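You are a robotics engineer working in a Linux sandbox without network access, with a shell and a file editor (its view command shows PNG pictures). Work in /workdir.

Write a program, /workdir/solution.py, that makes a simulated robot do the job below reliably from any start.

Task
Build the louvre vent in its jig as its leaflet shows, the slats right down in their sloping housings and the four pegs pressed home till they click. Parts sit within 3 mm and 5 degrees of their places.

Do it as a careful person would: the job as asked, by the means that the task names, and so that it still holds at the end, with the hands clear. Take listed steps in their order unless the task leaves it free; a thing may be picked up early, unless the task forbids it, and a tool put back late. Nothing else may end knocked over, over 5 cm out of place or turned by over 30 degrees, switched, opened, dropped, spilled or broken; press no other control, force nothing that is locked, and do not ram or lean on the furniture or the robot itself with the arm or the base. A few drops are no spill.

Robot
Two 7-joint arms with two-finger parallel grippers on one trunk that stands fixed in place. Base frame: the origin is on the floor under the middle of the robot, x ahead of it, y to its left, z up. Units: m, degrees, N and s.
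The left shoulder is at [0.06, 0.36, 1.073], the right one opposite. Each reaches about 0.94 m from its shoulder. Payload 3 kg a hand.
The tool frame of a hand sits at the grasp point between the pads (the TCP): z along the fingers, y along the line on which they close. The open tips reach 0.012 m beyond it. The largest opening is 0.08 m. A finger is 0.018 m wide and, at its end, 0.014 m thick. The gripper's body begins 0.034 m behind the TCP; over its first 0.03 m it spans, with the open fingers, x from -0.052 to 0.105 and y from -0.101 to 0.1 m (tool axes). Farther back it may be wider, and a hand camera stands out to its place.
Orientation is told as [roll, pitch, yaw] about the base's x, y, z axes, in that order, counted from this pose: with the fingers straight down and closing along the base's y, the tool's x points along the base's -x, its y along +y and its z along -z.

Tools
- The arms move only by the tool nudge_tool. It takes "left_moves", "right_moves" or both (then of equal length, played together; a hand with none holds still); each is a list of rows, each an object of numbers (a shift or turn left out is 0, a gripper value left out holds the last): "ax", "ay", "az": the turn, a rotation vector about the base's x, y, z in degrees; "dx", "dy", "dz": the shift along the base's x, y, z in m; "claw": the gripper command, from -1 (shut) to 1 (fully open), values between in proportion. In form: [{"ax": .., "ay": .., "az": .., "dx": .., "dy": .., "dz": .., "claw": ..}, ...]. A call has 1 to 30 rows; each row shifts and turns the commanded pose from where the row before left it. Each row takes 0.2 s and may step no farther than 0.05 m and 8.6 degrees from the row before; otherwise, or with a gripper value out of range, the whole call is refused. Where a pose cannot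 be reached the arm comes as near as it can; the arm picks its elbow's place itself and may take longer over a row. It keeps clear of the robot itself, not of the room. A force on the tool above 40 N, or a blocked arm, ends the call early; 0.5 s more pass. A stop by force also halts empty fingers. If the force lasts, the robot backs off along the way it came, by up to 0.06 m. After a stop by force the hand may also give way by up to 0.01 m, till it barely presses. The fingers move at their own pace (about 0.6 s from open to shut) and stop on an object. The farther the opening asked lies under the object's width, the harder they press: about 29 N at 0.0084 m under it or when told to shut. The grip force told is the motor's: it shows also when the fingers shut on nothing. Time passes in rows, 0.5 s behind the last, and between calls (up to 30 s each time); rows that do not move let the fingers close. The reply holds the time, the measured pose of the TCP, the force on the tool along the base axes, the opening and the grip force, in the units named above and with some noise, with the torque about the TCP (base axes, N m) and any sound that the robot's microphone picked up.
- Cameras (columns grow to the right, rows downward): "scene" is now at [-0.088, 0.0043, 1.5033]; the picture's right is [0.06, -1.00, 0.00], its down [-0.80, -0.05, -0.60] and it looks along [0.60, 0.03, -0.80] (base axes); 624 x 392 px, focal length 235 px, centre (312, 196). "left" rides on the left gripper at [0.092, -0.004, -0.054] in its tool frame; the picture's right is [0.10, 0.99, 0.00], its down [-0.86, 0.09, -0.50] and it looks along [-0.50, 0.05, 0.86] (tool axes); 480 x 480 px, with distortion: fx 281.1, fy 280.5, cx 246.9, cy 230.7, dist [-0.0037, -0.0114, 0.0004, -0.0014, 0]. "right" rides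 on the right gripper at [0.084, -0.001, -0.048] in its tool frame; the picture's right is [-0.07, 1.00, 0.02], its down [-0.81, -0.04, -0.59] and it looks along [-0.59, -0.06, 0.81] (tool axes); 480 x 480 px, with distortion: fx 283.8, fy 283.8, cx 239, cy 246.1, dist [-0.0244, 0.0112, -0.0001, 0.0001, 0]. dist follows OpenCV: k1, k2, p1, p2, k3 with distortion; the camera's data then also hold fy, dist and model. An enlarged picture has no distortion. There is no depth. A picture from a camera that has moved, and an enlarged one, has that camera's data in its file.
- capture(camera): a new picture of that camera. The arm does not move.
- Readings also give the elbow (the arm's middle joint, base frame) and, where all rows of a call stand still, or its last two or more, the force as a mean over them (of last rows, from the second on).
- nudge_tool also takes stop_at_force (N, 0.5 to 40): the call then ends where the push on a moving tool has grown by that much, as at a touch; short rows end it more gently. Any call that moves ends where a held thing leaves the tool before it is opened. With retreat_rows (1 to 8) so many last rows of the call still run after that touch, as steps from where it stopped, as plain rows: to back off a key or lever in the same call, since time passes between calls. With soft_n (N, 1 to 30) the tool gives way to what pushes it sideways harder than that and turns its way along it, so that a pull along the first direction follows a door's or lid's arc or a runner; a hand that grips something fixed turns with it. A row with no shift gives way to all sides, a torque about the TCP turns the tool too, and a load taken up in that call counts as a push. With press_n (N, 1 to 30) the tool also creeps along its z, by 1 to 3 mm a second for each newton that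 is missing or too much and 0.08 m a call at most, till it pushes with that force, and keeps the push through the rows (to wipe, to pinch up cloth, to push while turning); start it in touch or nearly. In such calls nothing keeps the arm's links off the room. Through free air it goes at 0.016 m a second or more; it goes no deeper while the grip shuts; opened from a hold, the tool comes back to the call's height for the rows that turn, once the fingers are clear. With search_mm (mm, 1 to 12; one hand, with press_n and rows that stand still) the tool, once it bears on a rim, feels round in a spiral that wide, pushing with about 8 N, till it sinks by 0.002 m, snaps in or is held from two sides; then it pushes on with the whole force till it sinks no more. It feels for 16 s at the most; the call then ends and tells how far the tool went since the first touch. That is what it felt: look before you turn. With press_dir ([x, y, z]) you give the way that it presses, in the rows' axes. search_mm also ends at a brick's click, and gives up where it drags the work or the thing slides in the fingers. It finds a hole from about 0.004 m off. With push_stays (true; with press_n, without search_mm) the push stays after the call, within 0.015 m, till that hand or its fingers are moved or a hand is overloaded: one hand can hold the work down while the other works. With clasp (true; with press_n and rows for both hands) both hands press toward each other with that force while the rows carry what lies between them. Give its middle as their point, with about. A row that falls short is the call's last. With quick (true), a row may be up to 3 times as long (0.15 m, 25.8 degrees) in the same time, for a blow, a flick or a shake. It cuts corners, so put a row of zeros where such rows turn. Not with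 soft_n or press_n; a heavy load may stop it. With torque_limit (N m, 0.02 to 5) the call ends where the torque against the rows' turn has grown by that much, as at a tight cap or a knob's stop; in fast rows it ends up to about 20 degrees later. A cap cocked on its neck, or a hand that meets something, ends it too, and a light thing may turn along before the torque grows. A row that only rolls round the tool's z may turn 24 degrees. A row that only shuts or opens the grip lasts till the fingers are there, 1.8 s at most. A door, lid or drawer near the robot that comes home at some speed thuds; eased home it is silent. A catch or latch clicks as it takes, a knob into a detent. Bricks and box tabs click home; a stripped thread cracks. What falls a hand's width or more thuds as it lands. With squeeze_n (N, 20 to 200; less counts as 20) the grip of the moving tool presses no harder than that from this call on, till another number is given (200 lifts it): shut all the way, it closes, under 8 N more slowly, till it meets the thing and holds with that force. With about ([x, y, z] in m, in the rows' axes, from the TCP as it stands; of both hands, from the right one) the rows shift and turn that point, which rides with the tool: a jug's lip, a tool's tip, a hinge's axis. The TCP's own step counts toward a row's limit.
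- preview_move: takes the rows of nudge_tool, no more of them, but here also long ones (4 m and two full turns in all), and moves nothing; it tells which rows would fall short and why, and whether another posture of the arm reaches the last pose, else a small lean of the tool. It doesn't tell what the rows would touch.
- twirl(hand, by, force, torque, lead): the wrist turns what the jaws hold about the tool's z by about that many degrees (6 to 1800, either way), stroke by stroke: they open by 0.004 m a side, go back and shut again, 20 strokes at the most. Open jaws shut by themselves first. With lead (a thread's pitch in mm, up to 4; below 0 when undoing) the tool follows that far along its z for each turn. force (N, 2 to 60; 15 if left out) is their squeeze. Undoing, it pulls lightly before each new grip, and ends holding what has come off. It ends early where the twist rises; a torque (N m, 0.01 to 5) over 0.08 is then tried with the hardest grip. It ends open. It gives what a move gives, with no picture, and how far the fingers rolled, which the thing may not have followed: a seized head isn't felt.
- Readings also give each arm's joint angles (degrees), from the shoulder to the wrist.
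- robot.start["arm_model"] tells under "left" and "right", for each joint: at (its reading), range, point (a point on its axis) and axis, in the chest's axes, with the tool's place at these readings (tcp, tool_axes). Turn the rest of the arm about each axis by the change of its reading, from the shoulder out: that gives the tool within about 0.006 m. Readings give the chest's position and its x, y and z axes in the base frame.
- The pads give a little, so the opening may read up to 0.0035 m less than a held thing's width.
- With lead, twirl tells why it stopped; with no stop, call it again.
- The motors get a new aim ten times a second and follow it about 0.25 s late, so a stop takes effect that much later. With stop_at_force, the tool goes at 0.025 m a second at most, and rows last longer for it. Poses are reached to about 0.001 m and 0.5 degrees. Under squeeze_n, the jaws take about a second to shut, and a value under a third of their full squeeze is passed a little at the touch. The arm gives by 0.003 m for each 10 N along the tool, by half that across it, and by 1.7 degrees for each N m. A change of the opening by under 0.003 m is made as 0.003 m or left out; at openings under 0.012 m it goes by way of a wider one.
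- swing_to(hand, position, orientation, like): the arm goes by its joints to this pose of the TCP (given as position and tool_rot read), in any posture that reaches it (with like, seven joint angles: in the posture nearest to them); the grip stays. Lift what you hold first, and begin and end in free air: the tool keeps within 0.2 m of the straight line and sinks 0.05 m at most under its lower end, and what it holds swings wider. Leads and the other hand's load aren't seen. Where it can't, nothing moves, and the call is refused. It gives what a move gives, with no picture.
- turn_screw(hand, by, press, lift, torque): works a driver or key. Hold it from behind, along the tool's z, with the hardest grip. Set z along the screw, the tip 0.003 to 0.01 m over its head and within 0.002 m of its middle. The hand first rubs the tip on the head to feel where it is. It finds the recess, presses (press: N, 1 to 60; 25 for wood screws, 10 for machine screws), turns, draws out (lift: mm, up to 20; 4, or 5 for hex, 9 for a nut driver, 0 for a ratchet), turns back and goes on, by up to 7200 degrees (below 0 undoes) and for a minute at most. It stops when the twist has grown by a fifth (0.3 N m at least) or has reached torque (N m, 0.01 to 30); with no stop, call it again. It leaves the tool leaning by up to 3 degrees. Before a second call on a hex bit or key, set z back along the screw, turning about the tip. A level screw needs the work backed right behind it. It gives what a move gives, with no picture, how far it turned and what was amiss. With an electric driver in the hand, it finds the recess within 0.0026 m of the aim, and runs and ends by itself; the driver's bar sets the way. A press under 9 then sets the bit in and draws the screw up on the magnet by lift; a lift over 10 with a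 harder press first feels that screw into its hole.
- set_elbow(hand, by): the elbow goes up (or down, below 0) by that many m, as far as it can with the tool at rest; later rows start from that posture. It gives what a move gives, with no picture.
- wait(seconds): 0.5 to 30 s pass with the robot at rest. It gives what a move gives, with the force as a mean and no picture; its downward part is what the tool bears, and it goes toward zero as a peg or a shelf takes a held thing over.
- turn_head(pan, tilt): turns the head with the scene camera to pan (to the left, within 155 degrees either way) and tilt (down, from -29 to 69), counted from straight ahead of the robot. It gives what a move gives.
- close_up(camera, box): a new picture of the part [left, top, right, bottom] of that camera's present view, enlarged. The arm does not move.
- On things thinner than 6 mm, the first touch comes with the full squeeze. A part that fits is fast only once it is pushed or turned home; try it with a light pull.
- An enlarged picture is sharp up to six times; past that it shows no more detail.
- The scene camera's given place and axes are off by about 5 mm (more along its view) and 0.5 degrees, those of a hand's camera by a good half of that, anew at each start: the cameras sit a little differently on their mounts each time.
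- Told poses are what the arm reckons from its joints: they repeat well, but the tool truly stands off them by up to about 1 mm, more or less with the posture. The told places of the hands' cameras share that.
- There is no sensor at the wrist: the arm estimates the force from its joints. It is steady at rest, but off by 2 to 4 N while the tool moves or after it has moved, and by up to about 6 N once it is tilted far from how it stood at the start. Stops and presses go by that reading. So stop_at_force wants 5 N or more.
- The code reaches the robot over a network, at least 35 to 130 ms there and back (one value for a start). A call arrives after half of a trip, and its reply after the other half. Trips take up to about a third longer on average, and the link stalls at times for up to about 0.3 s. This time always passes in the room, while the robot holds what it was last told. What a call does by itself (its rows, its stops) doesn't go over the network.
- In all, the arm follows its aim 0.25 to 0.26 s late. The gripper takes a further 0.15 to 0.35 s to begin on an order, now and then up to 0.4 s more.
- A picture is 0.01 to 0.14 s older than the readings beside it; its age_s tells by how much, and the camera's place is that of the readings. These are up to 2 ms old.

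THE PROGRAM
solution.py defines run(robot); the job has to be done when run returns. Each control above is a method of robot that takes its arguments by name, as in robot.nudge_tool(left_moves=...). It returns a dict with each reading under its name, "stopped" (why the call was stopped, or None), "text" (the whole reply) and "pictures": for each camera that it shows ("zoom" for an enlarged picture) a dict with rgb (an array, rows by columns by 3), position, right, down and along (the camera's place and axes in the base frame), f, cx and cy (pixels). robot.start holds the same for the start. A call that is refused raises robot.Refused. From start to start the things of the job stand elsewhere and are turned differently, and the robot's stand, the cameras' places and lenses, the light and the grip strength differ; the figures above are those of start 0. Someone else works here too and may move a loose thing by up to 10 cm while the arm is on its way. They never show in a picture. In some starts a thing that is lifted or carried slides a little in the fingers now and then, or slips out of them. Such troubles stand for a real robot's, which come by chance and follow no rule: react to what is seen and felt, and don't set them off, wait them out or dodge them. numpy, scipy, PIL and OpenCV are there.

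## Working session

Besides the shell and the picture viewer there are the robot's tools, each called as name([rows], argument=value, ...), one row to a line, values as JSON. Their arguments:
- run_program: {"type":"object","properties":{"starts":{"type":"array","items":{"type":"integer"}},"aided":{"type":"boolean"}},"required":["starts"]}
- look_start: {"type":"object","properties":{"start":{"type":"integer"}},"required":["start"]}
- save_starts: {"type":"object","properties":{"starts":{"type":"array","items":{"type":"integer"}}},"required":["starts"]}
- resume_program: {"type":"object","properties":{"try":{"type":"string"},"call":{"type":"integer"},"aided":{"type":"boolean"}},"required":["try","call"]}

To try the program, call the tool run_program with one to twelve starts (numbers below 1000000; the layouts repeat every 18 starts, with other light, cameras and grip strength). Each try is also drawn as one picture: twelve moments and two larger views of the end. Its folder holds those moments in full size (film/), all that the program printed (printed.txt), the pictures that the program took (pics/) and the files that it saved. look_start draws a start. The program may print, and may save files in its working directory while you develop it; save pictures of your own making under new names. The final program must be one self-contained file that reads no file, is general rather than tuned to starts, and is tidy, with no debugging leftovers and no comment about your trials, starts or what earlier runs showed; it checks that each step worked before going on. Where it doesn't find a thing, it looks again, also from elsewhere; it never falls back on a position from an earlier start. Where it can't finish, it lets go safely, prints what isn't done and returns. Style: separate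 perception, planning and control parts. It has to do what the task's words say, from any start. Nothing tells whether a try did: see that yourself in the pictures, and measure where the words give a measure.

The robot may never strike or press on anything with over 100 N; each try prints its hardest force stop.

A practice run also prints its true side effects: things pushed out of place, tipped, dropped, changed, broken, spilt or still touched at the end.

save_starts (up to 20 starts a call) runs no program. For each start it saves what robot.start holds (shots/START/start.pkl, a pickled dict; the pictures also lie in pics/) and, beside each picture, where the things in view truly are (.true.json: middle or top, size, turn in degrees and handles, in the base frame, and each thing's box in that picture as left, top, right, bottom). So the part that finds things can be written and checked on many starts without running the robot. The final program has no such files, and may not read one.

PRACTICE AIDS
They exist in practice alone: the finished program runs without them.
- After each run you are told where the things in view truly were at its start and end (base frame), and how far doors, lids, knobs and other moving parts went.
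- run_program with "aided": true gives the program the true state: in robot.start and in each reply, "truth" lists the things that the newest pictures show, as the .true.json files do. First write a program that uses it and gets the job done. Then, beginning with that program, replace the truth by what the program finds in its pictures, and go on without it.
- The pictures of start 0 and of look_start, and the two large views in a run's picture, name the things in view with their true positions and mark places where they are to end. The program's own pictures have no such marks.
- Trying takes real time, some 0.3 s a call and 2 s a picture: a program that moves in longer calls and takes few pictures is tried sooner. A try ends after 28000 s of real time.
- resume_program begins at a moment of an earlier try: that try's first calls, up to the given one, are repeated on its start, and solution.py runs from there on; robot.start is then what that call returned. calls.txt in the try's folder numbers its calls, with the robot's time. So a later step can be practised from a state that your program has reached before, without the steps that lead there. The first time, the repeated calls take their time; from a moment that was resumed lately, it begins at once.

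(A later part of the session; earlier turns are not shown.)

```bash
cd /workdir && cat dev/src/d_kinematics.py dev/src/e_planning.py
```

```text
# ======================================================================================================
# Planning
# ======================================================================================================

class Kinematics:
    """One arm, whose joints turn about z, y, z, y, z, y, z when it is stretched upward."""

    def __init__(self, model, chest):
        carried, points, axes = chest, [], []
        for point, axis, reading in zip(np.array(model['point']), model['axis'], model['at']):
            points.append(apply(carried, point))
            axes.append(carried[:3, :3] @ axis)
            carried = carried @ shift(point) @ turn(unit(np.array(axis)), -reading) @ shift(-point)
        tool = carried @ frame(np.transpose(model['tool_axes']), model['tcp'])
        self.signs = np.sign(np.sum(axes, axis=1))
        self.limits = np.array(model['range'])
        self.shoulder = points[1]
        self.upper, self.fore, self.hand = points[3] - points[1], points[5] - points[3], tool[:3, 3] - points[5]
        self.tool_axes = Rotation.from_matrix(tool[:3, :3]).as_matrix()

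    def forward(self, joints):
        """Tool poses, and spheres (centres, radii) that cover the links, for rows of joint angles."""
        a = np.radians(np.reshape(joints, (-1, 7)) * self.signs).T
        upper = about_z(a[0]) @ about_y(a[1]) @ about_z(a[2])
        bent = upper @ about_y(a[3])
        fore = bent @ about_z(a[4])
        head = fore @ about_y(a[5])
        elbow = self.shoulder + upper @ self.upper
        wrist = elbow + bent @ self.fore
        poses = np.tile(np.eye(4), (len(elbow), 1, 1))
        poses[:, :3, :3] = head @ about_z(a[6]) @ self.tool_axes
        poses[:, :3, 3] = wrist + head @ self.hand
        spheres = [(self.shoulder + upper @ (0, 0, 0.22), 0.065), (wrist + fore @ (0, 0, -0.30), 0.065),
                   (wrist + fore @ (0, 0, -0.22), 0.065), (wrist, 0.06),
                   (wrist + head @ (self.hand[0], 0, -0.03), 0.055), (wrist + head @ (self.hand[0], 0, 0.05), 0.055)]
        spheres += [(elbow + upper @ (0, side * 0.055, 0), 0.06) for side in (-1, 1)]
        spheres += [(wrist + fore @ (0, -np.sign(self.shoulder[1]) * inward, back), radius)
                    for inward, back, radius in ((0.075, 0, 0.055), (0.07, -0.08, 0.05), (0.05, -0.16, 0.05))]
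        return poses, np.stack([s[0] for s in spheres], 1), np.array([s[1] for s in spheres])

    def solutions(self, poses, step):
        """All postures for the poses, with the last joint tried every `step` degrees: (pose index, joints)."""
        last = np.radians(np.arange(self.limits[6, 0] + 8, self.limits[6, 1] - 8, step) * self.signs[6])
        head = (poses[:, :3, :3] @ self.tool_axes.T)[:, None] @ about_z(-last)
        span = poses[:, None, :3, 3] - head @ self.hand - self.shoulder
        lengths = np.linalg.norm([self.upper, self.fore], axis=1)
        cosine = (dot(span, span) - lengths @ lengths) / (2 * lengths.prod())
        bend = (np.arctan2(self.upper[0], self.upper[2]) - np.arctan2(self.fore[0], self.fore[2])
                + np.arccos(np.clip(cosine, -1, 1)))
        in_fore = about_y(-bend) @ self.upper + self.fore
        in_head = (head * span[..., None]).sum(-2)
        square = in_fore[..., 0] ** 2 - in_head[..., 1] ** 2
        index, tried = np.nonzero((np.abs(cosine) < 1) & (square > 0))
        head, bend, in_fore, in_head, square = (v[index, tried] for v in (head, bend, in_fore, in_head, square))
        found = []
        for across in (np.sqrt(square), -np.sqrt(square)):
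            pitch = np.arctan2(across, in_fore[:, 2]) - np.arctan2(in_head[:, 0], in_head[:, 2])
            roll = np.arctan2(0, in_fore[:, 0]) - np.arctan2(in_head[:, 1], across)
            m = head @ about_y(-pitch) @ about_z(-roll) @ about_y(-bend)
            for s in (1, -1):
                found.append(np.stack([np.arctan2(s * m[:, 1, 2], s * m[:, 0, 2]),
                                       s * np.arccos(np.clip(m[:, 2, 2], -1, 1)),
                                       np.arctan2(s * m[:, 2, 1], -s * m[:, 2, 0]), bend, roll, pitch, last[tried]], 1))
        middle = self.limits.mean(1)
        joints = (np.degrees(np.concatenate(found)) * self.signs - middle + 180) % 360 - 180 + middle
        inside = self.slack(joints).min(1) > 6
        return np.tile(index, 4)[inside], joints[inside]

    def slack(self, joints):
        return np.minimum(joints - self.limits[:, 0], self.limits[:, 1] - joints)

    def strain(self, joints):
        """How awkward postures are: near a joint's limit, twisted, stretched, or with the wrist folded."""
        return ((np.maximum(0, 1 - self.slack(joints) / 25) ** 2).sum(1) * 3
                + (joints[:, 2] / 70) ** 2 + (joints[:, 4] / 110) ** 2 + (joints[:, 0] / 150) ** 2
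                + (np.maximum(0, 62 - joints[:, 3]) / 15) ** 2 + (np.maximum(0, joints[:, 5] - 100) / 20) ** 2)

@dataclass(eq=False)
class Grip:
    """The tool's pose in a part's frame. Only a firm grip will do for bringing the part into its seat."""
    pose: np.ndarray
    width: float
    cost: float
    firm: bool = True

    def centred(self, held):
        """A part's pose in the tool frame, once the pads have squared it up between them."""
        closing, middle = (held @ self.pose)[:3, 1], (held @ self.pose)[:3, 3]
        return twist(np.r_[0, 0, 0, np.cross(closing, Y)]) @ shift(-Y * middle[1]) @ held


@dataclass(eq=False)
class Landing:
    """Where a part is let go: in a seat, `rise` short of its end, or on a free spot of the bench."""
    pose: np.ndarray
    way: np.ndarray
    cost: float = 0.0
    rise: float = 0.0
    seat: Seat = None

    @property
    def hover(self):
        """How far before the end of its way the part is first held."""
        return max(self.seat.depth + 25 * MM, 50 * MM) if self.seat else HOVER


@dataclass(eq=False)
class Move:
    """One part taken from where it is to a landing, with the arm's postures over both places."""
    cost: float
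    arm: 'Arm'
    thing: Thing
    grip: Grip
    landing: Landing
    over_part: np.ndarray
    over_landing: np.ndarray


HOVER = 0.07            # over a part, for the last look at it
EASE = 4.5 * MM         # the least opening over a part's width
WIDE = 0.08


def downward(closing, pitch):
    """A tool that points down and closes along this line; a pitch above zero lifts its camera."""
    x = unit(np.cross(closing, -Z))
    return frame(np.column_stack([x, closing, np.cross(x, closing)])) @ turn(Y, pitch)


def grips_for(thing):
    """Ways to take a part as it lies."""
    shape, axes, middle = thing.shape, thing.pose[:3, :3].T, thing.pose[:3, 3]
    grips = []

    def add(closing, spot, lowest, width, cost, pitches, firm=True):
        for flip, pitch in itertools.product((1, -1), pitches):
            tool = downward(closing * flip, pitch)
            under = np.abs(tool[2, :3]) @ (9 * MM, (width + EASE) / 2 + 12 * MM, TIP)
            tool[:3, 3] = (spot - 3 * MM * tool[:3, 2]) * (1, 1, 0) + Z * (lowest + under)
            lean = (pitch / (90 if shape.name == 'peg' else 35)) ** 2
            grips.append(Grip(inverse(thing.pose) @ tool, width, cost + lean, firm))

    if shape.name == 'peg':
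        u, head = shape.unit, middle + axes[2] * 17.5 * shape.unit
        if abs(axes[2, 2]) > 0.7:
            top, width = (head, 14 * u) if axes[2, 2] > 0 else (2 * middle - head, 8 * u)
            for degrees in range(0, 180, 30):
                add(turn(Z, degrees)[:3, 1] @ axes, top, top[2] - 5 * u, width, 0, (-20, 0, 20, 40))
            return grips
        across, lowest = unit(np.cross(axes[2], Z)), head[2] - 7.6 * u + 1.3 * MM
        for roll in (0, -12, 12):
            add(apply(turn(axes[2], roll), across), head, lowest, 14 * u, abs(roll) / 12, (-15, 0, 15, 30, 42))
        add(across, middle - axes[2] * 4 * u, lowest, 8 * u, 1.5, (-15, 0, 15, 30), False)
        add(np.cross(Z, across), middle, lowest, 50 * u, 1.5, (-15, 0, 15, 30), False)
        return grips
    height = np.abs(axes[:, 2]) @ shape.half
    for axis in np.flatnonzero((np.abs(axes[:, 2]) < 0.7) & (shape.half < 0.03)):
        along, half = axes[shape.half.argmax()], shape.half.max()
        places = [(k * 11 * shape.unit, abs(k) <= 4) for k in range(-5, 6)]
        if 'stile' not in shape.name:
            places += [(end * (half + over * MM), False) for end in (1, -1) for over in (-6, 0, 4)]
        depths = {'slat': (15, 11), 'rail': (18, 10)}.get(shape.name, (20,))
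        for (offset, firm), (rank, depth) in itertools.product(places, enumerate(depths)):
            spot = middle + along * offset
            thick = height - abs(along[2]) * half
            add(axes[axis], spot, spot[2] + max(thick - depth * MM, 1.3 * MM - thick), 2 * shape.half[axis],
                (offset / 0.05) ** 2 + 0.4 * rank, (-24, -12, 0, 12, 24, 36), firm)
    return grips


def landings_in(seat, jig):
    """Ways to leave a part in its seat. Where the hand has no room, the part goes the last of the way by itself."""
    ways = {'slat': [(0, rise) for rise in (3, 8, 13, 18, 23)], 'peg': [(0, 18), (0, 24)],
            'rail': [(0, 0), (0, 5), (0, 9), (0, 13), (2, 13), (4, 13), (5.5, 14), (7, 14)]}
    landings = []
    for lean, rise in ways.get(seat.shape.name, [(0, 0)]):
        pivot = seat.pose[:3, 3] + (Z * 20 - seat.open_side * 11) * seat.shape.unit
        leaning = shift(pivot) @ turn(np.cross(seat.open_side, Z), lean) @ shift(-pivot)
        pose = jig @ leaning @ shift(seat.way * rise * seat.shape.unit) @ seat.pose
        landings += [Landing(pose @ twin, jig[:3, :3] @ seat.way, rise / 25 + lean / 6, rise * seat.shape.unit, seat)
                     for twin in seat.twins()]
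    return landings


class Planner:
    """Chooses arms, grips, postures and paths. It moves nothing."""

    def __init__(self, bench, arms):
        self.bench, self.arms = bench, arms

    def other(self, arm):
        return self.arms[1 - self.arms.index(arm)]

    def tall(self, arm):
        """What the arm's links can meet: the tall things, and the other arm in its parking place."""
        other = self.other(arm)
        poses, centres, radii = other.kinematics.forward(other.parking)
        links = Boxes(shifted(np.eye(4), centres[0]), np.outer(radii, (0.85, 0.85, 0.85)))
        return self.bench.tall() + links + Boxes(poses[0] @ shift((0.03, 0, -0.06)), (0.09, 0.1, 0.075))

    def link_gaps(self, arm, joints, tall):
        _, centres, radii = arm.kinematics.forward(joints)
        over_bench = centres[..., 2] - self.bench.jig.pose[2, 3] - 0.05
        return (np.minimum(tall.distance_to(centres), over_bench) - radii).min(1)

    def postures(self, arm, poses, like=None):
        """The best posture for each tool pose, and its cost (infinite where there is none)."""
        costs, best = np.full(len(poses), np.inf), np.zeros((len(poses), 7))
        index, joints = arm.kinematics.solutions(poses, 5 if len(poses) > 5 else 1.5)
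        strain = arm.kinematics.strain(joints) + (0 if like is None else (((joints - like) / 25) ** 2).sum(1))
        order = np.lexsort((strain, index))
        index, joints, strain, tall = index[order], joints[order], strain[order], self.tall(arm)
        rank = np.arange(len(index)) - np.searchsorted(index, index)
        for batch in (rank == 0, (rank % 2 == 1) & (rank < 40)):
            tried = np.flatnonzero(batch & (strain < costs[index]) & ((strain < 9) | (like is not None)))
            gaps = self.link_gaps(arm, joints[tried], tall)
            total = strain[tried] + np.where(gaps > 0.008, 2 * np.maximum(0, 1 - gaps / 0.05) ** 2, np.inf)
            np.minimum.at(costs, index[tried], total)
            winners = tried[total == costs[index[tried]]]
            best[index[winners]] = joints[winners]
        return costs, best

    def hand_gaps(self, hand, poses, way, obstacles):
        """The hand's least gap to the obstacles as it comes to each pose against `way`; below zero it can't."""
        lowest = (hand.corners().reshape(-1, 3) @ poses[:, 2, :3].T).min(0) + poses[:, 2, 3]
        gaps = np.where(lowest > self.bench.jig.pose[2, 3], 6 * MM, -1.0)
        for back in (0, 0.012, 0.026, 0.045, 0.07):
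            free = np.flatnonzero(gaps > -MM)
            if len(free):
                moved = shift(way * back) @ poses[free]
                gaps[free] = np.minimum(gaps[free], hand.gaps(moved, obstacles, 6 * MM))
        return gaps + MM

    def access(self, arm, poses, openings, way, obstacles):
        """The cost of bringing the hand to each pose, and the posture there."""
        costs, joints = np.full(len(poses), np.inf), np.zeros((len(poses), 7))
        gaps, openings = np.zeros(len(poses)), np.broadcast_to(openings, len(poses))
        for opening in np.unique(openings):
            same = openings == opening
            gaps[same] = self.hand_gaps(arm.hand(opening), poses[same], way, obstacles)
        free = gaps > 0
        if free.any():
            costs[free], joints[free] = self.postures(arm, poses[free])
        return costs + 4 * (1 - gaps / (7 * MM)) ** 2, joints

    def grip_costs(self, arm, grips, places, way, obstacles):
        """`access` for every place of a part (rows) with every grip (columns)."""
        poses = (np.reshape(places, (-1, 1, 4, 4)) @ np.reshape([g.pose for g in grips], (-1, 4, 4))).reshape(-1, 4, 4)
        openings = np.tile([g.width + EASE for g in grips], len(places))
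        costs, joints = self.access(arm, poses, openings, way, obstacles.near(places[0][:3, 3], 0.24))
        return costs.reshape(len(places), len(grips)), joints.reshape(len(places), len(grips), 7)

    def backed_off(self, arm, joints, vector):
        """The nearest posture with the tool shifted, or None."""
        costs, found = self.postures(arm, shift(vector) @ arm.kinematics.forward(joints)[0], joints)
        return found[0] if np.isfinite(costs[0]) and np.abs(found[0] - joints).max() < 45 else None

    def takings(self, thing, obstacles):
        """For each arm, the best grips with which it can take the part: (arm, grips, costs, postures)."""
        grips, result = grips_for(thing), []
        for arm in self.arms:
            (costs,), (joints,) = self.grip_costs(arm, grips, [thing.pose], Z, obstacles)
            costs = costs + [g.cost for g in grips] + (0 if arm.at_work else 0.3)
            chosen = [i for i in np.argsort(costs)[:70] if np.isfinite(costs[i])]
            if chosen:
                result.append((arm, [grips[i] for i in chosen], costs[chosen], joints[chosen]))
        return result

    def best_move(self, thing, takings, landings, obstacles):
        """The cheapest move of a part to one of the landings, which all come in the same way; or None."""
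        best, way = None, landings[0].way
        for arm, grips, take_costs, take_joints in takings:
            costs, joints = self.grip_costs(arm, grips, [landing.pose for landing in landings], way, obstacles)
            costs += take_costs + np.abs(joints - take_joints).max(2) / 400 + [[landing.cost] for landing in landings]
            if landings[0].seat:
                costs[:, [not grip.firm for grip in grips]] = np.inf
            for flat in np.argsort(costs, axis=None)[:8]:
                row, column = divmod(flat, len(grips))
                if costs[row, column] >= (best.cost if best else np.inf):
                    break
                landing = landings[row]
                over_part = self.backed_off(arm, take_joints[column], Z * HOVER)
                over_landing = self.backed_off(arm, joints[row, column], way * (landing.hover - landing.rise))
                if over_part is not None and over_landing is not None:
                    best = Move(costs[row, column], arm, thing, grips[column], landing, over_part, over_landing)
        return best

    def free_spots(self, thing, obstacles):
        """Groups of poses in which the part can be put down, a group for each spot, the roomiest first."""
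        shape, jig, groups = thing.shape, self.bench.jig.pose, []
        rest = shape.rests[0] if shape.name == 'peg' else shift(Z * shape.half[2])
        spots = list(itertools.product((-0.19, -0.24, -0.28, -0.15), (-0.1, -0.03, -0.18, 0.02)))
        if shape.name == 'peg':
            spots += [(x, -0.19) for x in (-0.08, 0.0, 0.08, 0.16)]
        for x, y in spots:
            poses = jig @ planar(np.array([(x, y, k * np.pi / 4) for k in range(8)])) @ rest
            gaps = shape.solid.gaps(poses, obstacles, 0.04)
            on_top = [BENCH_TOP.moved(jig).distance_to(shape.solid.grown(0.012).moved(pose).corners() * (1, 1, 0)
                                                       + Z * jig[2, 3]).max() < MM for pose in poses]
            usable = (gaps > 0.02) & on_top
            if usable.any():
                groups.append((gaps[usable].sum(), poses[usable]))
        return [poses for _, poses in sorted(groups, key=lambda group: -group[0])]

    def move_for_new_grip(self, thing, takings, seat, obstacles):
        """The cheapest move to a free spot from which the part can then be brought into the seat; or None."""
        groups, landings = self.free_spots(thing, obstacles), landings_in(seat, self.bench.jig.pose)
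        if not groups or not takings:
            return None
        grips, onward = [g for g in grips_for(Thing(thing.shape, groups[0][0])) if g.firm], []
        for arm in self.arms:
            costs, _ = self.grip_costs(arm, grips, [landing.pose for landing in landings], landings[0].way, obstacles)
            costs = (costs + [[landing.cost] for landing in landings]).min(0) + [g.cost for g in grips]
            chosen = np.argsort(costs)[:8]
            onward.append((arm, [grips[i] for i in chosen], costs[chosen]))
        takings, moves = [(arm, *(column[:16] for column in rest)) for arm, *rest in takings], []
        for poses in groups:
            later = np.min([(self.grip_costs(arm, chosen, poses, Z, obstacles)[0] + costs).min(1)
                            for arm, chosen, costs in onward], axis=0)
            move = self.best_move(thing, takings, [Landing(pose, Z, cost) for pose, cost in zip(poses, later)], obstacles)
            moves += [move] if move else []
            if len(moves) == 4:
                break
        return min(moves, key=lambda m: m.cost, default=None)

    def move_toward(self, seats, ignored=()):
        """The best next move for one of the seats, as if the ignored things weren't there; or None."""
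        moves, tried = [], []
        for thing in self.bench.loose:
            fitting = [seat for seat in seats if seat.shape is thing.shape]
            if fitting and thing not in ignored:
                obstacles = self.bench.obstacles([thing, *ignored])
                takings = self.takings(thing, obstacles)
                tried.append((thing, takings, fitting[0], obstacles))
                moves.append(self.best_move(thing, takings, landings_in(fitting[0], self.bench.jig.pose), obstacles))
        if not any(move and move.cost < 7 for move in moves):
            moves += [self.move_for_new_grip(*case) for case in tried]
        return min(filter(None, moves), key=lambda m: m.cost, default=None)

    def move_aside(self, thing, takings=None):
        """The cheapest move of a part to a free spot; or None."""
        obstacles = self.bench.obstacles([thing])
        takings = self.takings(thing, obstacles) if takings is None else takings
        moves = [self.best_move(thing, takings, [Landing(pose, Z) for pose in poses], obstacles)
                 for poses in self.free_spots(thing, obstacles)[:6]]
        return min(filter(None, moves), key=lambda m: m.cost, default=None)

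    def next_move(self, seats):
        """A move toward one of the seats or, where a loose part is badly in the way, one that clears it off."""
        move = self.move_toward(seats)
        if move and move.cost < 10:
            return move
        wanted = [t for t in self.bench.loose if any(t.shape is seat.shape for seat in seats)]
        places = [t.pose for t in wanted] + [self.bench.jig.pose @ seat.pose for seat in seats]
        for thing in sorted(self.bench.loose, key=lambda t: min(distance(t.pose, place) for place in places)):
            if thing not in wanted and thing.shape.name != 'peg':
                then = self.move_toward(seats, [thing])
                aside = then and (not move or then.cost < move.cost - 3) and self.move_aside(thing)
                if aside:
                    return aside
        return move

    def opening_for(self, arm, pose, width, way, obstacles):
        """The widest useful opening for which the fingers have room at this pose."""
        gaps = {extra: self.hand_gaps(arm.hand(width + extra), pose[None], way, obstacles)[0]
                for extra in (14 * MM, 10 * MM, 7 * MM, EASE)}
        return width + next(extra for extra, gap in gaps.items() if gap >= min(gaps[EASE], 3 * MM) - 0.1 * MM)

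    def pressing(self, seat):
        """Where shut fingertips press a part home: (arm, tool pose when it is home, posture before the press)."""
        home, way = self.bench.jig.pose @ seat.pose, self.bench.jig.pose[:3, :3] @ seat.way
        top = home @ shift(Z * seat.shape.half[2]) @ turn(X, 180)
        leans = [(0, X)] + [(degrees, axis) for degrees in (-12, 12) for axis in (X, Y)]
        cases = list(itertools.product(range(0, 360, 15 if seat.shape.name == 'peg' else 90), leans))
        poses = np.array([top @ turn(Z, about) @ turn(axis, lean) @ shift(-Z * TIP) for about, (lean, axis) in cases])
        options = []
        for arm in self.arms:
            costs, joints = self.access(arm, poses, 0.0, way, self.bench.obstacles([seat.thing]))
            costs += [abs(lean) / 6 + (0 if arm.at_work else 2) for _, (lean, _) in cases]
            options += [(costs[i], arm, poses[i], joints[i]) for i in np.argsort(costs)[:4] if np.isfinite(costs[i])]
        for _, arm, pose, joints in sorted(options, key=lambda option: option[0]):
            before = self.backed_off(arm, joints, way * PRESS_HOVER)
            if before is not None:
                return arm, pose, before
        raise Setback(f'no hand can press the {seat.name}')

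    def viewpoint(self, arm, target, reach, headings, pitches):
        """The easiest posture that aims the hand's camera at a point from `reach` away: (cost, posture)."""
        poses = []
        for degrees, pitch in itertools.product(headings, pitches):
            tool = downward((self.bench.jig.pose @ turn(Z, degrees))[:3, 1], pitch)
            poses.append(shift(target - apply(tool @ arm.camera, Z * reach)) @ tool)
        costs, joints = self.access(arm, np.array(poses), WIDE, Z * 0, self.bench.obstacles().grown(0.02))
        return costs.min(), joints[costs.argmin()]

    def parking(self, arm):
        """A posture high up at the arm's own side, out of the head camera's view of the bench."""
        side = np.sign(arm.kinematics.shoulder[1])
        places = np.array([(x, side * y, 1.24) for y in (0.38, 0.33, 0.28, 0.23, 0.18) for x in (0.4, 0.46, 0.52)])
        costs, joints = self.access(arm, shifted(downward(Y, 0), places), WIDE, Z * 0, self.bench.tall().grown(0.04))
        costs -= 12 * np.abs(places[:, 1])
        return joints[costs.argmin()] if np.isfinite(costs.min()) else arm.joints

    def route(self, arm, goal, load):
        """Postures through which the arm can swing to the goal; `load` is the hand and what it holds."""
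        top = BENCH_TOP.moved(self.bench.jig.pose)
        tall = self.tall(arm)
        obstacles = self.bench.solids() + self.bench.clutter + top + tall

        def room(joints):
            poses = arm.kinematics.forward(joints)[0]
            return poses[:, :3, 3], min(load.gaps(poses, obstacles, 0.012).min(), self.link_gaps(arm, joints, tall).min())

        def free(start, end):
            points, gap = room(np.linspace(start, end, int(np.abs(end - start).max() / 1.5) + 2))
            stray = np.linalg.norm(points - np.linspace(points[0], points[-1], len(points)), axis=1).max()
            return gap >= margin and stray < 0.17 and points[:, 2].min() > min(points[0, 2], points[-1, 2]) - 0.04

        start = arm.joints
        ends, margin = room(np.array([start, goal]))
        margin -= 2 * MM
        if free(start, goal):
            return [goal]
        halfway = (start + goal) / 2
        bulge = ends.mean(0) - arm.kinematics.forward(halfway)[0][0, :3, 3]
        for up, out in ((0.02, 0), (0.05, 0), (0.03, 0.06), (0.1, 0), (0.08, 0.1), (0.16, 0.04), (0.24, 0.1)):
            away = Z * up - self.bench.jig.pose[:3, 1] * out
            first, last = (self.backed_off(arm, joints, away) for joints in (start, goal))
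            middle = self.backed_off(arm, halfway, bulge + away)
            for stops in ([middle], [first], [last], [first, last], [first, middle, last]):
                path = [start, *stops, goal]
                if all(stop is not None for stop in stops) and all(map(free, path, path[1:])):
                    return path[1:]
        raise Setback(f'the {arm.side} arm finds no free way')


PRESS_HOVER = 0.045
```

```bash
cd /workdir && cat dev/src/f_control.py dev/src/g_job.py dev/tail.py
```

```text
# ======================================================================================================
# Control
# ======================================================================================================

class Setback(Exception):
    """Something went otherwise than planned; the step can be tried anew."""


class Rig:
    """The link to the robot, its newest readings and its head camera."""

    def __init__(self, robot):
        self.robot, self.readings = robot, dict(robot.start)
        self.arms = [Arm(self, side) for side in ('left', 'right')]
        self.head_mount = np.eye(4)

    def call(self, control, **arguments):
        try:
            reply = getattr(self.robot, control)(**arguments)
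        except self.robot.Refused as refusal:
            raise Setback(f'{control} was refused: {refusal}') from refusal
        self.readings.update(reply)
        return reply

    def enlarged(self, camera, corner, size):
        box = [int(v) for v in (*corner, *np.add(np.asarray(corner, int), size))]
        return self.call('close_up', camera=camera, box=box)['pictures']['zoom']

    def look(self, points, sharpness):
        """A view of the points from the head, joined from tiles of about this focal length."""
        whole = View(self.robot.start['pictures']['scene'], self.head_mount)
        pixels = np.clip(whole.project(np.reshape(points, (-1, 3))), 0, whole.size)
        tile = (whole.size * min(1.0, whole.f / sharpness)).astype(int)
        counts = np.ceil(np.ptp(pixels, axis=0) / (tile - 2)).astype(int)
        first = (pixels.min(0) + pixels.max(0) - counts * (tile - 2)) / 2
        corners = [np.clip(first + index * (tile - 2), 0, whole.size - tile) for index in np.ndindex(*counts)]
        return View.joined([self.enlarged('scene', corner, tile) for corner in corners], self.head_mount)


class Arm:
    """One arm with its gripper and its camera."""

    ROW = 0.2

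    def __init__(self, rig, side):
        self.rig, self.side = rig, side
        start = rig.readings
        chest = frame(np.transpose(start['chest axes']), start['chest position'])
        self.kinematics = Kinematics(start['arm_model'][side], chest)
        self.lens = View(start['pictures'][side])
        self.bracket, self.mount = inverse(self.pose) @ self.lens.told, np.eye(4)
        self.parking, self.at_work = self.joints, False

    def reading(self, name):
        return np.array(self.rig.readings[f'{self.side}_{name}'], float)

    @property
    def pose(self):
        axes = Rotation.from_euler('xyz', self.reading('tool_rot'), degrees=True).as_matrix()
        return frame(axes * (-1, 1, -1), self.reading('position'))

    @property
    def camera(self):
        """The camera's pose in the tool frame."""
        return self.bracket @ self.mount

    @property
    def joints(self):
        return self.reading('joint angles')

    @property
    def gap(self):
        return float(self.reading('finger_gap'))

    def hand(self, opening=None):
        return hand_boxes(self.gap if opening is None else opening, self.camera)

    def fingers(self):
        """The boxes of the hand that stand in its camera's view."""
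        return self.hand()[5:11].grown(MM).moved(self.pose)

    def rows(self, rows, **options):
        return self.rig.call('nudge_tool', **{f'{self.side}_moves': rows}, **options)

    def move(self, *goals, speed=0.06, guard=None):
        """Goes straight from pose to pose. Returns False if a touch of `guard` newtons or anything else stopped it."""
        rows = []
        for start, end in zip((self.pose, *goals), goals):
            count = int(max(distance(start, end) / (speed * self.ROW), angle(start, end) / 4)) + 1
            step = np.r_[end[:3, 3] - start[:3, 3], np.degrees(rotation_between(start, end))] / count
            rows += [dict(zip(('dx', 'dy', 'dz', 'ax', 'ay', 'az'), step.tolist()))] * count
        options = {'stop_at_force': guard} if guard else {}
        return not any(self.rows(rows[i:i + 30], **options)['stopped'] for i in range(0, len(rows), 30))

    def move_by(self, vector, **options):
        return self.move(shift(vector) @ self.pose, **options)

    def swing(self, joints):
        pose = self.kinematics.forward(joints)[0][0]
        turned = Rotation.from_matrix(pose[:3, :3] * (-1, 1, -1)).as_euler('xyz', degrees=True)
        reply = self.rig.call('swing_to', hand=self.side, position=pose[:3, 3].tolist(), orientation=turned.tolist(),
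                              like=joints.tolist())
        if reply['stopped']:
            raise Setback(f"the {self.side} arm's swing was cut short: {reply['stopped']}")

    def open(self, opening):
        if abs(opening - self.gap) > MM:
            self.rows([{'claw': float(np.clip(opening / 0.04 - 1, -1, 1))}])

    def shut(self):
        self.rows([{'claw': -1.0}, {}])

    def holds(self, width):
        return width - 4.5 * MM < self.gap < width + 2.5 * MM

    def press(self, force, seconds):
        """Pushes along the fingers. Returns whether a click was heard."""
        return 'click' in self.rows([{}] * round(seconds / self.ROW), press_n=force)['text']

    def look(self, points=None):
        """A view from the hand, once it has come to rest, enlarged to the points if any are given."""
        self.rig.call('wait', seconds=0.6)
        corner, size = np.zeros(2), self.lens.size.min()
        if points is not None:
            self.lens.pose = self.pose @ self.camera
            pixels = np.clip(self.lens.project(np.reshape(points, (-1, 3))), 0, size)
            side = int(np.clip(np.ptp(pixels, axis=0).max(), size / 3, size))
            corner, size = np.clip((pixels.min(0) + pixels.max(0) - side) / 2, 0, size - side), side
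        return View(self.rig.enlarged(self.side, corner, size), self.mount)


# ======================================================================================================
# The job
# ======================================================================================================

class Builder:
    """Works through the leaflet's steps, checking each part before it goes on to the next."""

    def __init__(self, robot):
        self.rig = Rig(robot)
        self.arms = self.rig.arms
        self.bench = self.planner = None
        self.move = self.held = None        # the move under way, and its part's pose in the tool frame

    # ---- finding the work

    def get_ready(self):
        rise = [{'dz': 0.02}] * 11
        self.rig.call('nudge_tool', left_moves=rise, right_moves=rise)
        self.bench = self.find_bench()
        self.planner = Planner(self.bench, self.arms)
        for arm in self.arms:
            arm.parking = arm.joints
        for arm in self.arms:
            arm.parking = self.planner.parking(arm)
            self.travel(arm, arm.parking)
        middle = self.bench.jig.pose[:3, 3]
        first, second = sorted(self.arms, key=lambda arm: np.linalg.norm(arm.kinematics.shoulder - middle))
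        self.bench.set_jig(*self.calibrate(first, np.r_[doubt(15, 15, 20, 0.05, 2), 0.04]))
        self.calibrate(second, np.r_[doubt(0.7, 0.7, 0.7, 0.05, 0.1), 0.001])
        self.survey()

    def find_bench(self):
        """Finds the jig with the head camera, roughly: the bench's height is left to the hands' cameras."""
        for height in (0.72, 0.68, 0.76):
            region = Boxes.spanning(((0.3, -0.55, height), (1.0, 0.55, height))).corners()
            found = []
            for pose in find_jig(self.rig.look(region, 450), height):
                view = self.rig.look(jig_shape(1.15).solid.moved(pose).corners(), 1000)
                found += [locate(view, jig_shape(scale), pose, doubt(6, 6, 0.1, 0.01, 2))
                          for scale in np.arange(0.9, 1.11, 0.015)]
                best = max(found, key=lambda seen: seen.score)
                if best.score > 0.6:
                    bench = Bench(best.pose, best.shape.unit / MM)
                    bench.find_leaflet(view)
                    return bench
        raise Setback('the jig is nowhere to be seen')

    def calibrate(self, arm, doubts):
        """Looks at the jig from several sides to learn how the hand's camera sits. Returns the jig's pose and scale."""
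        jig, postures, views = self.bench.jig, [], []
        for reach, around, pitches in ((0.19, 0, (0, 8)), (0.36, 90, (-25, -10, 20)), (0.18, 180, (0, 8, 20)),
                                       (0.36, 180, (35, 25)), (0.22, 270, (30, 20)), (0.27, 0, (-28, -20))):
            cost, joints = self.planner.viewpoint(arm, apply(jig.pose, (0, -0.02, 0.012)), reach,
                                                  range(around - 30, around + 31, 15), pitches)
            postures += [joints] if np.isfinite(cost) else []
        for joints in sorted(postures, key=lambda joints: joints[6]):
            self.bring(arm, joints)
            views.append(arm.look(jig.solid.grown(0.015).corners()))
        if len(views) < 2:
            return jig.pose, self.bench.scale
        pose, scale, mount, score = calibrate(views, jig.pose, self.bench.scale, doubts, doubt(3, 3, 8, 0.35, 0.35))
        if score < 0.5:
            raise Setback(f"the {arm.side} hand's camera doesn't make out the jig")
        arm.mount = mount
        return pose, scale

    def survey(self, tipped=False):
        """Takes stock of the bench with the head camera."""
        for arm in self.arms:
            self.park(arm)
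        bench = self.bench
        area = Boxes.spanning(((-0.32, -0.24, 0), (0.42, 0.2, 0.05))).moved(bench.jig.pose)
        view = self.rig.look(area.corners(), 1250)
        if not bench.loose and not bench.placed():
            *_, mount, score = calibrate([view], bench.jig.pose, bench.scale, np.full(7, 1e-5), doubt(5, 5, 14, 0.5, 0.5))
            self.rig.head_mount, view.pose = mount, view.told @ mount
        bench.find_leaflet(view)
        bench.take_in(view, tipped=tipped)
        bench.map_clutter(view)

    def look_closer(self, shapes):
        """Searches the bench from above with the hands' cameras, till no part of these shapes is missing."""
        for x, y in ((0.21, -0.12), (0.22, 0.01), (0.05, -0.15), (0, 0), (-0.18, -0.12), (-0.2, 0.05)):
            if not any(self.bench.missing()[shape] for shape in shapes):
                break
            target = apply(self.bench.jig.pose, (x, y, 0))
            options = [(*self.planner.viewpoint(arm, target, 0.25, range(0, 360, 30), (0, 15, 30)), arm)
                       for arm in self.arms]
            cost, joints, arm = min(options, key=lambda option: option[0])
            if np.isfinite(cost):
                arm.open(WIDE)
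                self.bring(arm, joints)
                self.bench.take_in(arm.look(), arm.fingers(), tipped=True)

    # ---- getting about

    def travel(self, arm, joints):
        load = arm.hand() + (self.move.thing.shape.solid.moved(self.held) if self.move and self.move.arm is arm else Boxes())
        for stop in self.planner.route(arm, joints, load):
            arm.swing(stop)

    def park(self, arm):
        if arm.at_work:
            self.travel(arm, arm.parking)
            arm.at_work = False

    def bring(self, arm, joints):
        self.park(self.planner.other(arm))
        arm.at_work = True
        self.travel(arm, joints)

    # ---- handling parts

    def take(self, move):
        """Looks at the part from just above it, grips it and lifts it."""
        arm, thing, grip, bench = move.arm, move.thing, move.grip, self.bench
        opening = self.planner.opening_for(arm, thing.pose @ grip.pose, grip.width, Z, bench.obstacles([thing]))
        self.bring(arm, move.over_part)
        arm.open(WIDE)
        seen = bench.check(arm.look(thing.solid.grown(0.02).corners()), thing, arm.fingers())
        if seen.score < 0.55:
            raise Setback(f'the {thing.shape.name} is not where it was seen')
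        thing.pose = seen.pose
        goal = thing.pose @ grip.pose
        arm.open(opening)
        arm.move(shift(Z * (HOVER - 0.01)) @ goal)
        arrived = arm.move(shift(Z * 0.022) @ goal, guard=7) and arm.move(goal, speed=0.02, guard=6)
        if not arrived and distance(arm.pose, goal) > 2.5 * MM:
            raise Setback(f'the fingers met something on their way to the {thing.shape.name}')
        arm.shut()
        if not arm.holds(grip.width):
            arm.open(opening)
            raise Setback(f'the fingers did not get the {thing.shape.name}')
        self.move, self.held = move, grip.centred(inverse(arm.pose) @ thing.pose)
        bench.loose.remove(thing)
        if not arm.move_by(Z * HOVER, guard=15) or not arm.holds(grip.width):
            raise Setback(f'the {thing.shape.name} did not come up freely')

    def sight(self, slack):
        """Measures how the part sits in the fingers, and returns how its landing has shifted for this arm."""
        arm, shape, seat = self.move.arm, self.move.thing.shape, self.move.landing.seat
        if not arm.holds(self.move.grip.width):
            raise Setback(f'the {shape.name} has left the fingers')
        view = arm.look(shape.solid.grown(0.045).moved(arm.pose @ self.held).corners())
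        seen = locate(view, shape, arm.pose @ self.held, doubt(slack, slack * 0.7, 0.4, 0.6, slack),
                      arm.fingers() + self.bench.cover(), about=arm.pose @ turn(X, 90))
        if seen.score > 0.4:
            self.held = inverse(arm.pose) @ seen.pose
        if not seat:
            return np.eye(4)
        cover = arm.fingers() + shape.solid.grown(MM).moved(arm.pose @ self.held)
        return self.bench.anchor(view, cover) @ self.bench.play_of(seat, view, cover)

    def tool_for(self, drift, travel, aside=(0, 0, 0)):
        """The tool pose that holds the part so far before the end of its way."""
        landing = self.move.landing
        return drift @ shift(landing.way * (travel - landing.rise) + aside) @ landing.pose @ inverse(self.held)

    def let_go(self):
        arm, thing, landing = self.move.arm, self.move.thing, self.move.landing
        thing.pose = shift(-landing.way * landing.rise) @ landing.pose
        arm.open(self.planner.opening_for(arm, arm.pose, self.move.grip.width, landing.way, self.bench.obstacles()))
        self.move = self.held = None
        if landing.seat:
            landing.seat.thing = thing
        else:
            self.bench.loose.append(thing)
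        arm.move_by(landing.way * (landing.hover - landing.rise))

    def put_down(self):
        """Sets the held part on a free spot of the bench."""
        arm = self.move.arm
        self.bring(arm, self.move.over_landing)
        drift = self.sight(4)
        arm.move(self.tool_for(drift, HOVER - 0.01))
        if arm.move(self.tool_for(drift, 8 * MM), guard=7):
            arm.move(self.tool_for(drift, -0.5 * MM), speed=0.01, guard=5)
        self.let_go()

    def insert(self):
        """Brings the held part into its seat: it comes in a little toward the open side, then settles."""
        arm, landing = self.move.arm, self.move.landing
        seat, axes = landing.seat, self.bench.jig.pose[:3, :3]
        aside, mouth = axes @ seat.open_side * 1.1 * MM, seat.depth + 4 * MM
        self.bring(arm, self.move.over_landing)
        drift = self.sight(4)
        arm.move(self.tool_for(drift, landing.hover - 8 * MM, aside), guard=8)
        for dodge in ((0, 0), (0, 0), (1, 0), (-1, 0), (0, 1), (0, -1)):
            dodge = (axes @ seat.pose[:3, :2]) @ dodge * MM
            arm.move(self.tool_for(drift, mouth, aside), guard=8)
            drift = self.sight(2)
            arm.move(self.tool_for(drift, seat.depth + MM, aside + dodge),
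                     self.tool_for(drift, seat.depth - 3.5 * MM, aside + dodge),
                     self.tool_for(drift, max(seat.depth - 6.5 * MM, landing.rise), dodge / 2),
                     self.tool_for(drift, landing.rise), speed=0.012, guard=8)
            drift = self.sight(2)
            reached = inverse(drift) @ arm.pose @ self.held
            out, beside = seat.misfit(seat.pose @ inverse(landing.pose) @ reached)
            if out < max(3 * MM, seat.depth - landing.rise - 12 * MM) and beside < 3 * MM:
                return self.let_go()
            arm.move_by(landing.way * (mouth - landing.rise), guard=15)
        raise Setback(f'the {seat.name} does not go in')

    def inspect(self, arm, seat):
        """Looks at a part in its seat. Returns how far it stands out, and where the arm takes the room to be."""
        bench, thing, fingers = self.bench, seat.thing, arm.fingers()
        view = arm.look(thing.solid.grown(0.045).corners())
        drift = bench.anchor(view, fingers + thing.solid, [thing])
        way, cover = bench.jig.pose[:3, :3] @ seat.way, fingers + bench.cover([thing])
        seen = max((locate(view, seat.shape, shift(way * out) @ bench.jig.pose @ seat.pose, doubt(0.8, 0.8, 1.5, 2, 0.5),
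                           cover, about=bench.jig.pose @ seat.pose) for out in np.arange(0, seat.depth, 2 * MM)),
                   key=lambda s: s.score)
        out, beside = seat.misfit(inverse(bench.jig.pose) @ seen.pose)
        if seen.score < 0.5 or beside > 3 * MM:
            seat.thing = None
            raise Setback(f'the {seat.name} is not in its seat')
        thing.pose = seen.pose
        return out, drift

    def press_home(self, seat):
        """Presses a part to the end of its seat with the shut fingertips, and checks that it is there."""
        arm, home, before = self.planner.pressing(seat)
        way, is_peg = self.bench.jig.pose[:3, :3] @ seat.way, seat.shape.name == 'peg'
        self.bring(arm, before)
        arm.open(WIDE)
        out, drift = self.inspect(arm, seat)
        arm.shut()
        arm.move(shift(way * (out + 5 * MM)) @ drift @ home, guard=7)
        arm.move(shift(-way * 2 * MM) @ drift @ home, speed=0.012, guard=6)
        clicked = arm.press(30 if is_peg else 12, 2.4 if is_peg else 1.0)
        arm.move(shift(way * PRESS_HOVER) @ drift @ home)
        arm.open(WIDE)
        out, _ = self.inspect(arm, seat)
        seat.done = out < 1.5 * MM
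        if not seat.done:
            raise Setback(f'the {seat.name} still stands {out / MM:.1f} mm proud')

    # ---- the steps

    def advance(self, seats):
        """Does the next thing that brings one of these seats nearer to done."""
        begun = [seat for seat in seats if seat.thing]
        if begun:
            return self.press_home(begun[0])
        shapes = {seat.shape for seat in seats}
        if any(self.bench.missing()[shape] for shape in shapes):
            self.look_closer(shapes)
        move = self.planner.next_move(seats)
        if not move:
            raise Setback(f'there is no way to bring a part to the {seats[0].name}')
        self.take(move)
        if move.landing.seat:
            self.insert()
        else:
            self.put_down()

    def recover(self):
        """After a setback: puts down what is still held, gets the hands clear and takes stock anew."""
        for arm in self.arms:
            if arm.at_work and arm.pose[2, 3] < self.bench.jig.pose[2, 3] + 0.1:
                arm.move_by(Z * (self.bench.jig.pose[2, 3] + 0.11 - arm.pose[2, 3]), guard=15)
        self.move = self.held = None
        self.survey(tipped=True)

    def build(self):
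        self.get_ready()
        for step in self.bench.steps:
            setbacks = 0
            if step is self.bench.steps[-1]:
                self.survey()
            while seats := [seat for seat in step if not seat.done]:
                try:
                    self.advance(seats)
                except Setback as setback:
                    setbacks += 1
                    if setbacks > 1:
                        raise
                    print(f'Trying again: {setback}.')
                    self.recover()
        for arm in self.arms:
            self.park(arm)


def run(robot):
    builder = Builder(robot)
    try:
        builder.build()
        print('The louvre vent is built.')
    except Setback as setback:
        print(f'Stopped: {setback}.')


# ---- development logging
import time as _time
_log = open('log.txt', 'w')
def LOG(*a):
    print(*[np.round(x, 2).tolist() if isinstance(x, (np.ndarray, float)) else x for x in a], file=_log, flush=True)
def _tw(p):
    return np.r_[p[:3, 3] * 1000, Rotation.from_matrix(p[:3, :3]).as_rotvec(degrees=True)].round(1)
_S = dict(n=0, view=None, sights=[], b=None)
def _flush():
    v = _S['view']
    if v is None: return
    im = np.clip(v.image, 0, 255).astype(np.uint8)[..., ::-1].copy()
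    for k, (name, q, sc) in enumerate(_S['sights']):
        for p in q: cv2.circle(im, tuple((p * 16).astype(int)), 10, [(255, 0, 255), (255, 255, 0), (0, 255, 0), (0, 0, 255)][k % 4], -1, cv2.LINE_AA, 4)
    if im.shape[0] == 480: im = im[::-1, ::-1].copy()
    cv2.putText(im, ' '.join('%s%d' % (n[:3], s * 100) for n, _, s in _S['sights']), (3, im.shape[0] - 6), 0, .45, (0, 255, 255), 1)
    cv2.imwrite('v%03d.jpg' % v.n, im); _S['view'] = None
def _wrap(owner, name):
    def deco(f):
        old = getattr(owner, name) if owner else globals()[name]
        new = lambda *a, **k: f(old, *a, **k)
        setattr(owner, name, new) if owner else globals().__setitem__(name, new)
    return deco
@_wrap(View, '__init__')
def _(old, self, *a, **k):
    old(self, *a, **k); self.n = _S['n']
@_wrap(None, 'locate')
def _(old, view, shape, *a, **k):
    s = old(view, shape, *a, **k)
    if _S['view'] is not view: _flush(); _S['view'] = view; _S['sights'] = []
    if len(s.shown):
        q = view.project(apply(s.pose, shape.points[s.shown])); L = _S['sights']
        same = [x for x in L if np.linalg.norm(x[1].mean(0) - q.mean(0)) < (25 if view.size[0] > 480 else 90) and (x[0] == shape.name or view.size[0] > 480)]
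        if all(x[2] < s.score for x in same) and (s.score > .66 or len(L) < 4):
            _S['sights'] = [x for x in L if not any(x is y for y in same)] + [(shape.name, q, s.score)]
    _S['last'] = s
    return s
@_wrap(Rig, 'call')
def _(old, self, control, **k):
    _S['n'] += 1
    try: r = old(self, control, **k)
    except Setback as e: LOG('   #%d' % _S['n'], str(e)); raise
    extra = [l for l in r['text'].split('\n') if l and l.split(':')[0] not in r and control != 'close_up' and 'head pan' not in l]
    if r['stopped'] or extra: LOG('   #%d' % _S['n'], control, str(r['stopped'])[:60] if r['stopped'] else '', [e[:90] for e in extra if not e.startswith('stopped')])
    if control == 'swing_to':
        d = np.abs(np.array(r[k['hand'] + '_joint angles']) - k['like']).max()
        if d > 6: LOG('   #%d swing off' % _S['n'], np.array(k['like']).round(), np.array(r[k['hand'] + '_joint angles']).round())
    return r
@_wrap(None, 'calibrate')
def _(old, views, *a):
    r = old(views, *a); LOG('calibrate', len(views), _tw(r[0]), round(r[1], 4), 'mount', _tw(r[2]), r[3]); return r
@_wrap(Bench, 'take_in')
def _(old, self, view, *a, **k):
    t = _time.time(); old(self, view, *a, **k); _S['b'] = self
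    LOG('#%d take_in %.0fs missing' % (_S['n'], _time.time() - t), {s.name: n for s, n in self.missing().items()})
@_wrap(Planner, 'next_move')
def _(old, self, seats):
    import pickle
    b = self.bench
    pickle.dump(dict(jig=b.jig.pose, scale=b.scale, loose=[(t.shape.name, t.pose) for t in b.loose], placed=[s.thing and s.thing.pose for s in b.seats], done=[s.done for s in b.seats],
                     fix={n: (t.shape.half, t.pose) for n, t in b.fixtures.items()}, clutter=(b.clutter.poses, b.clutter.halves), head=self.arms[0].rig.head_mount,
                     arms=[(a.mount, a.parking, a.at_work, a.bracket) for a in self.arms], readings={k: v for k, v in self.arms[0].rig.readings.items() if k != 'pictures'}), open('s%03d.pkl' % _S['n'], 'wb'))
    t = _time.time(); m = old(self, seats)
    if m: LOG('#%d PLAN %.0fs' % (_S['n'], _time.time() - t), m.arm.side, m.thing.shape.name, (inverse(b.jig.pose) @ m.thing.pose)[:2, 3], '->', m.landing.seat.name if m.landing.seat else (inverse(b.jig.pose) @ m.landing.pose)[:2, 3],
              'cost', float(m.cost), 'grip', (m.grip.pose[:3, 3] * 1000).round(), 'tilts', [round(float(np.degrees(np.arccos(-(p @ m.grip.pose)[2, 2] * .99999)))) for p in (m.thing.pose, m.landing.pose)], 'rise', round(m.landing.rise * 1000))
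    return m
@_wrap(Builder, 'take')
def _(old, self, m):
    p = m.thing.pose
    try: old(self, m)
    finally: LOG(' #%d take' % _S['n'], float(_S['last'].score), _tw(inverse(p) @ m.thing.pose), 'gap', m.arm.gap * 1000)
@_wrap(Builder, 'sight')
def _(old, self, *a, **k):
    h = self.held; d = old(self, *a, **k); m = self.move; ref = m.landing.pose
    LOG(' #%d sight' % _S['n'], [round(s[2] * 100) for s in _S['sights']], 'slid', _tw(self.held @ inverse(h)), 'drift', ((d @ ref - ref)[:3, 3] * 1000).round(1), 'at', _tw(inverse(d @ ref) @ m.arm.pose @ self.held), 'F', m.arm.reading('wrist_force').round())
    return d
@_wrap(Builder, 'inspect')
def _(old, self, arm, seat):
    try: r = old(self, arm, seat)
    except Setback: LOG(' #%d inspect failed' % _S['n'], [round(s[2] * 100) for s in _S['sights']]); raise
    LOG(' #%d inspect' % _S['n'], seat.name, [round(s[2] * 100) for s in _S['sights']], 'out', r[0] * 1000, _tw(inverse(self.bench.jig.pose @ seat.pose) @ seat.thing.pose)); return r
@_wrap(None, 'run')
def _(old, robot):
    t = _time.time()
    try: old(robot)
    finally: _flush(); LOG('end %.0fs real' % (_time.time() - t))
```

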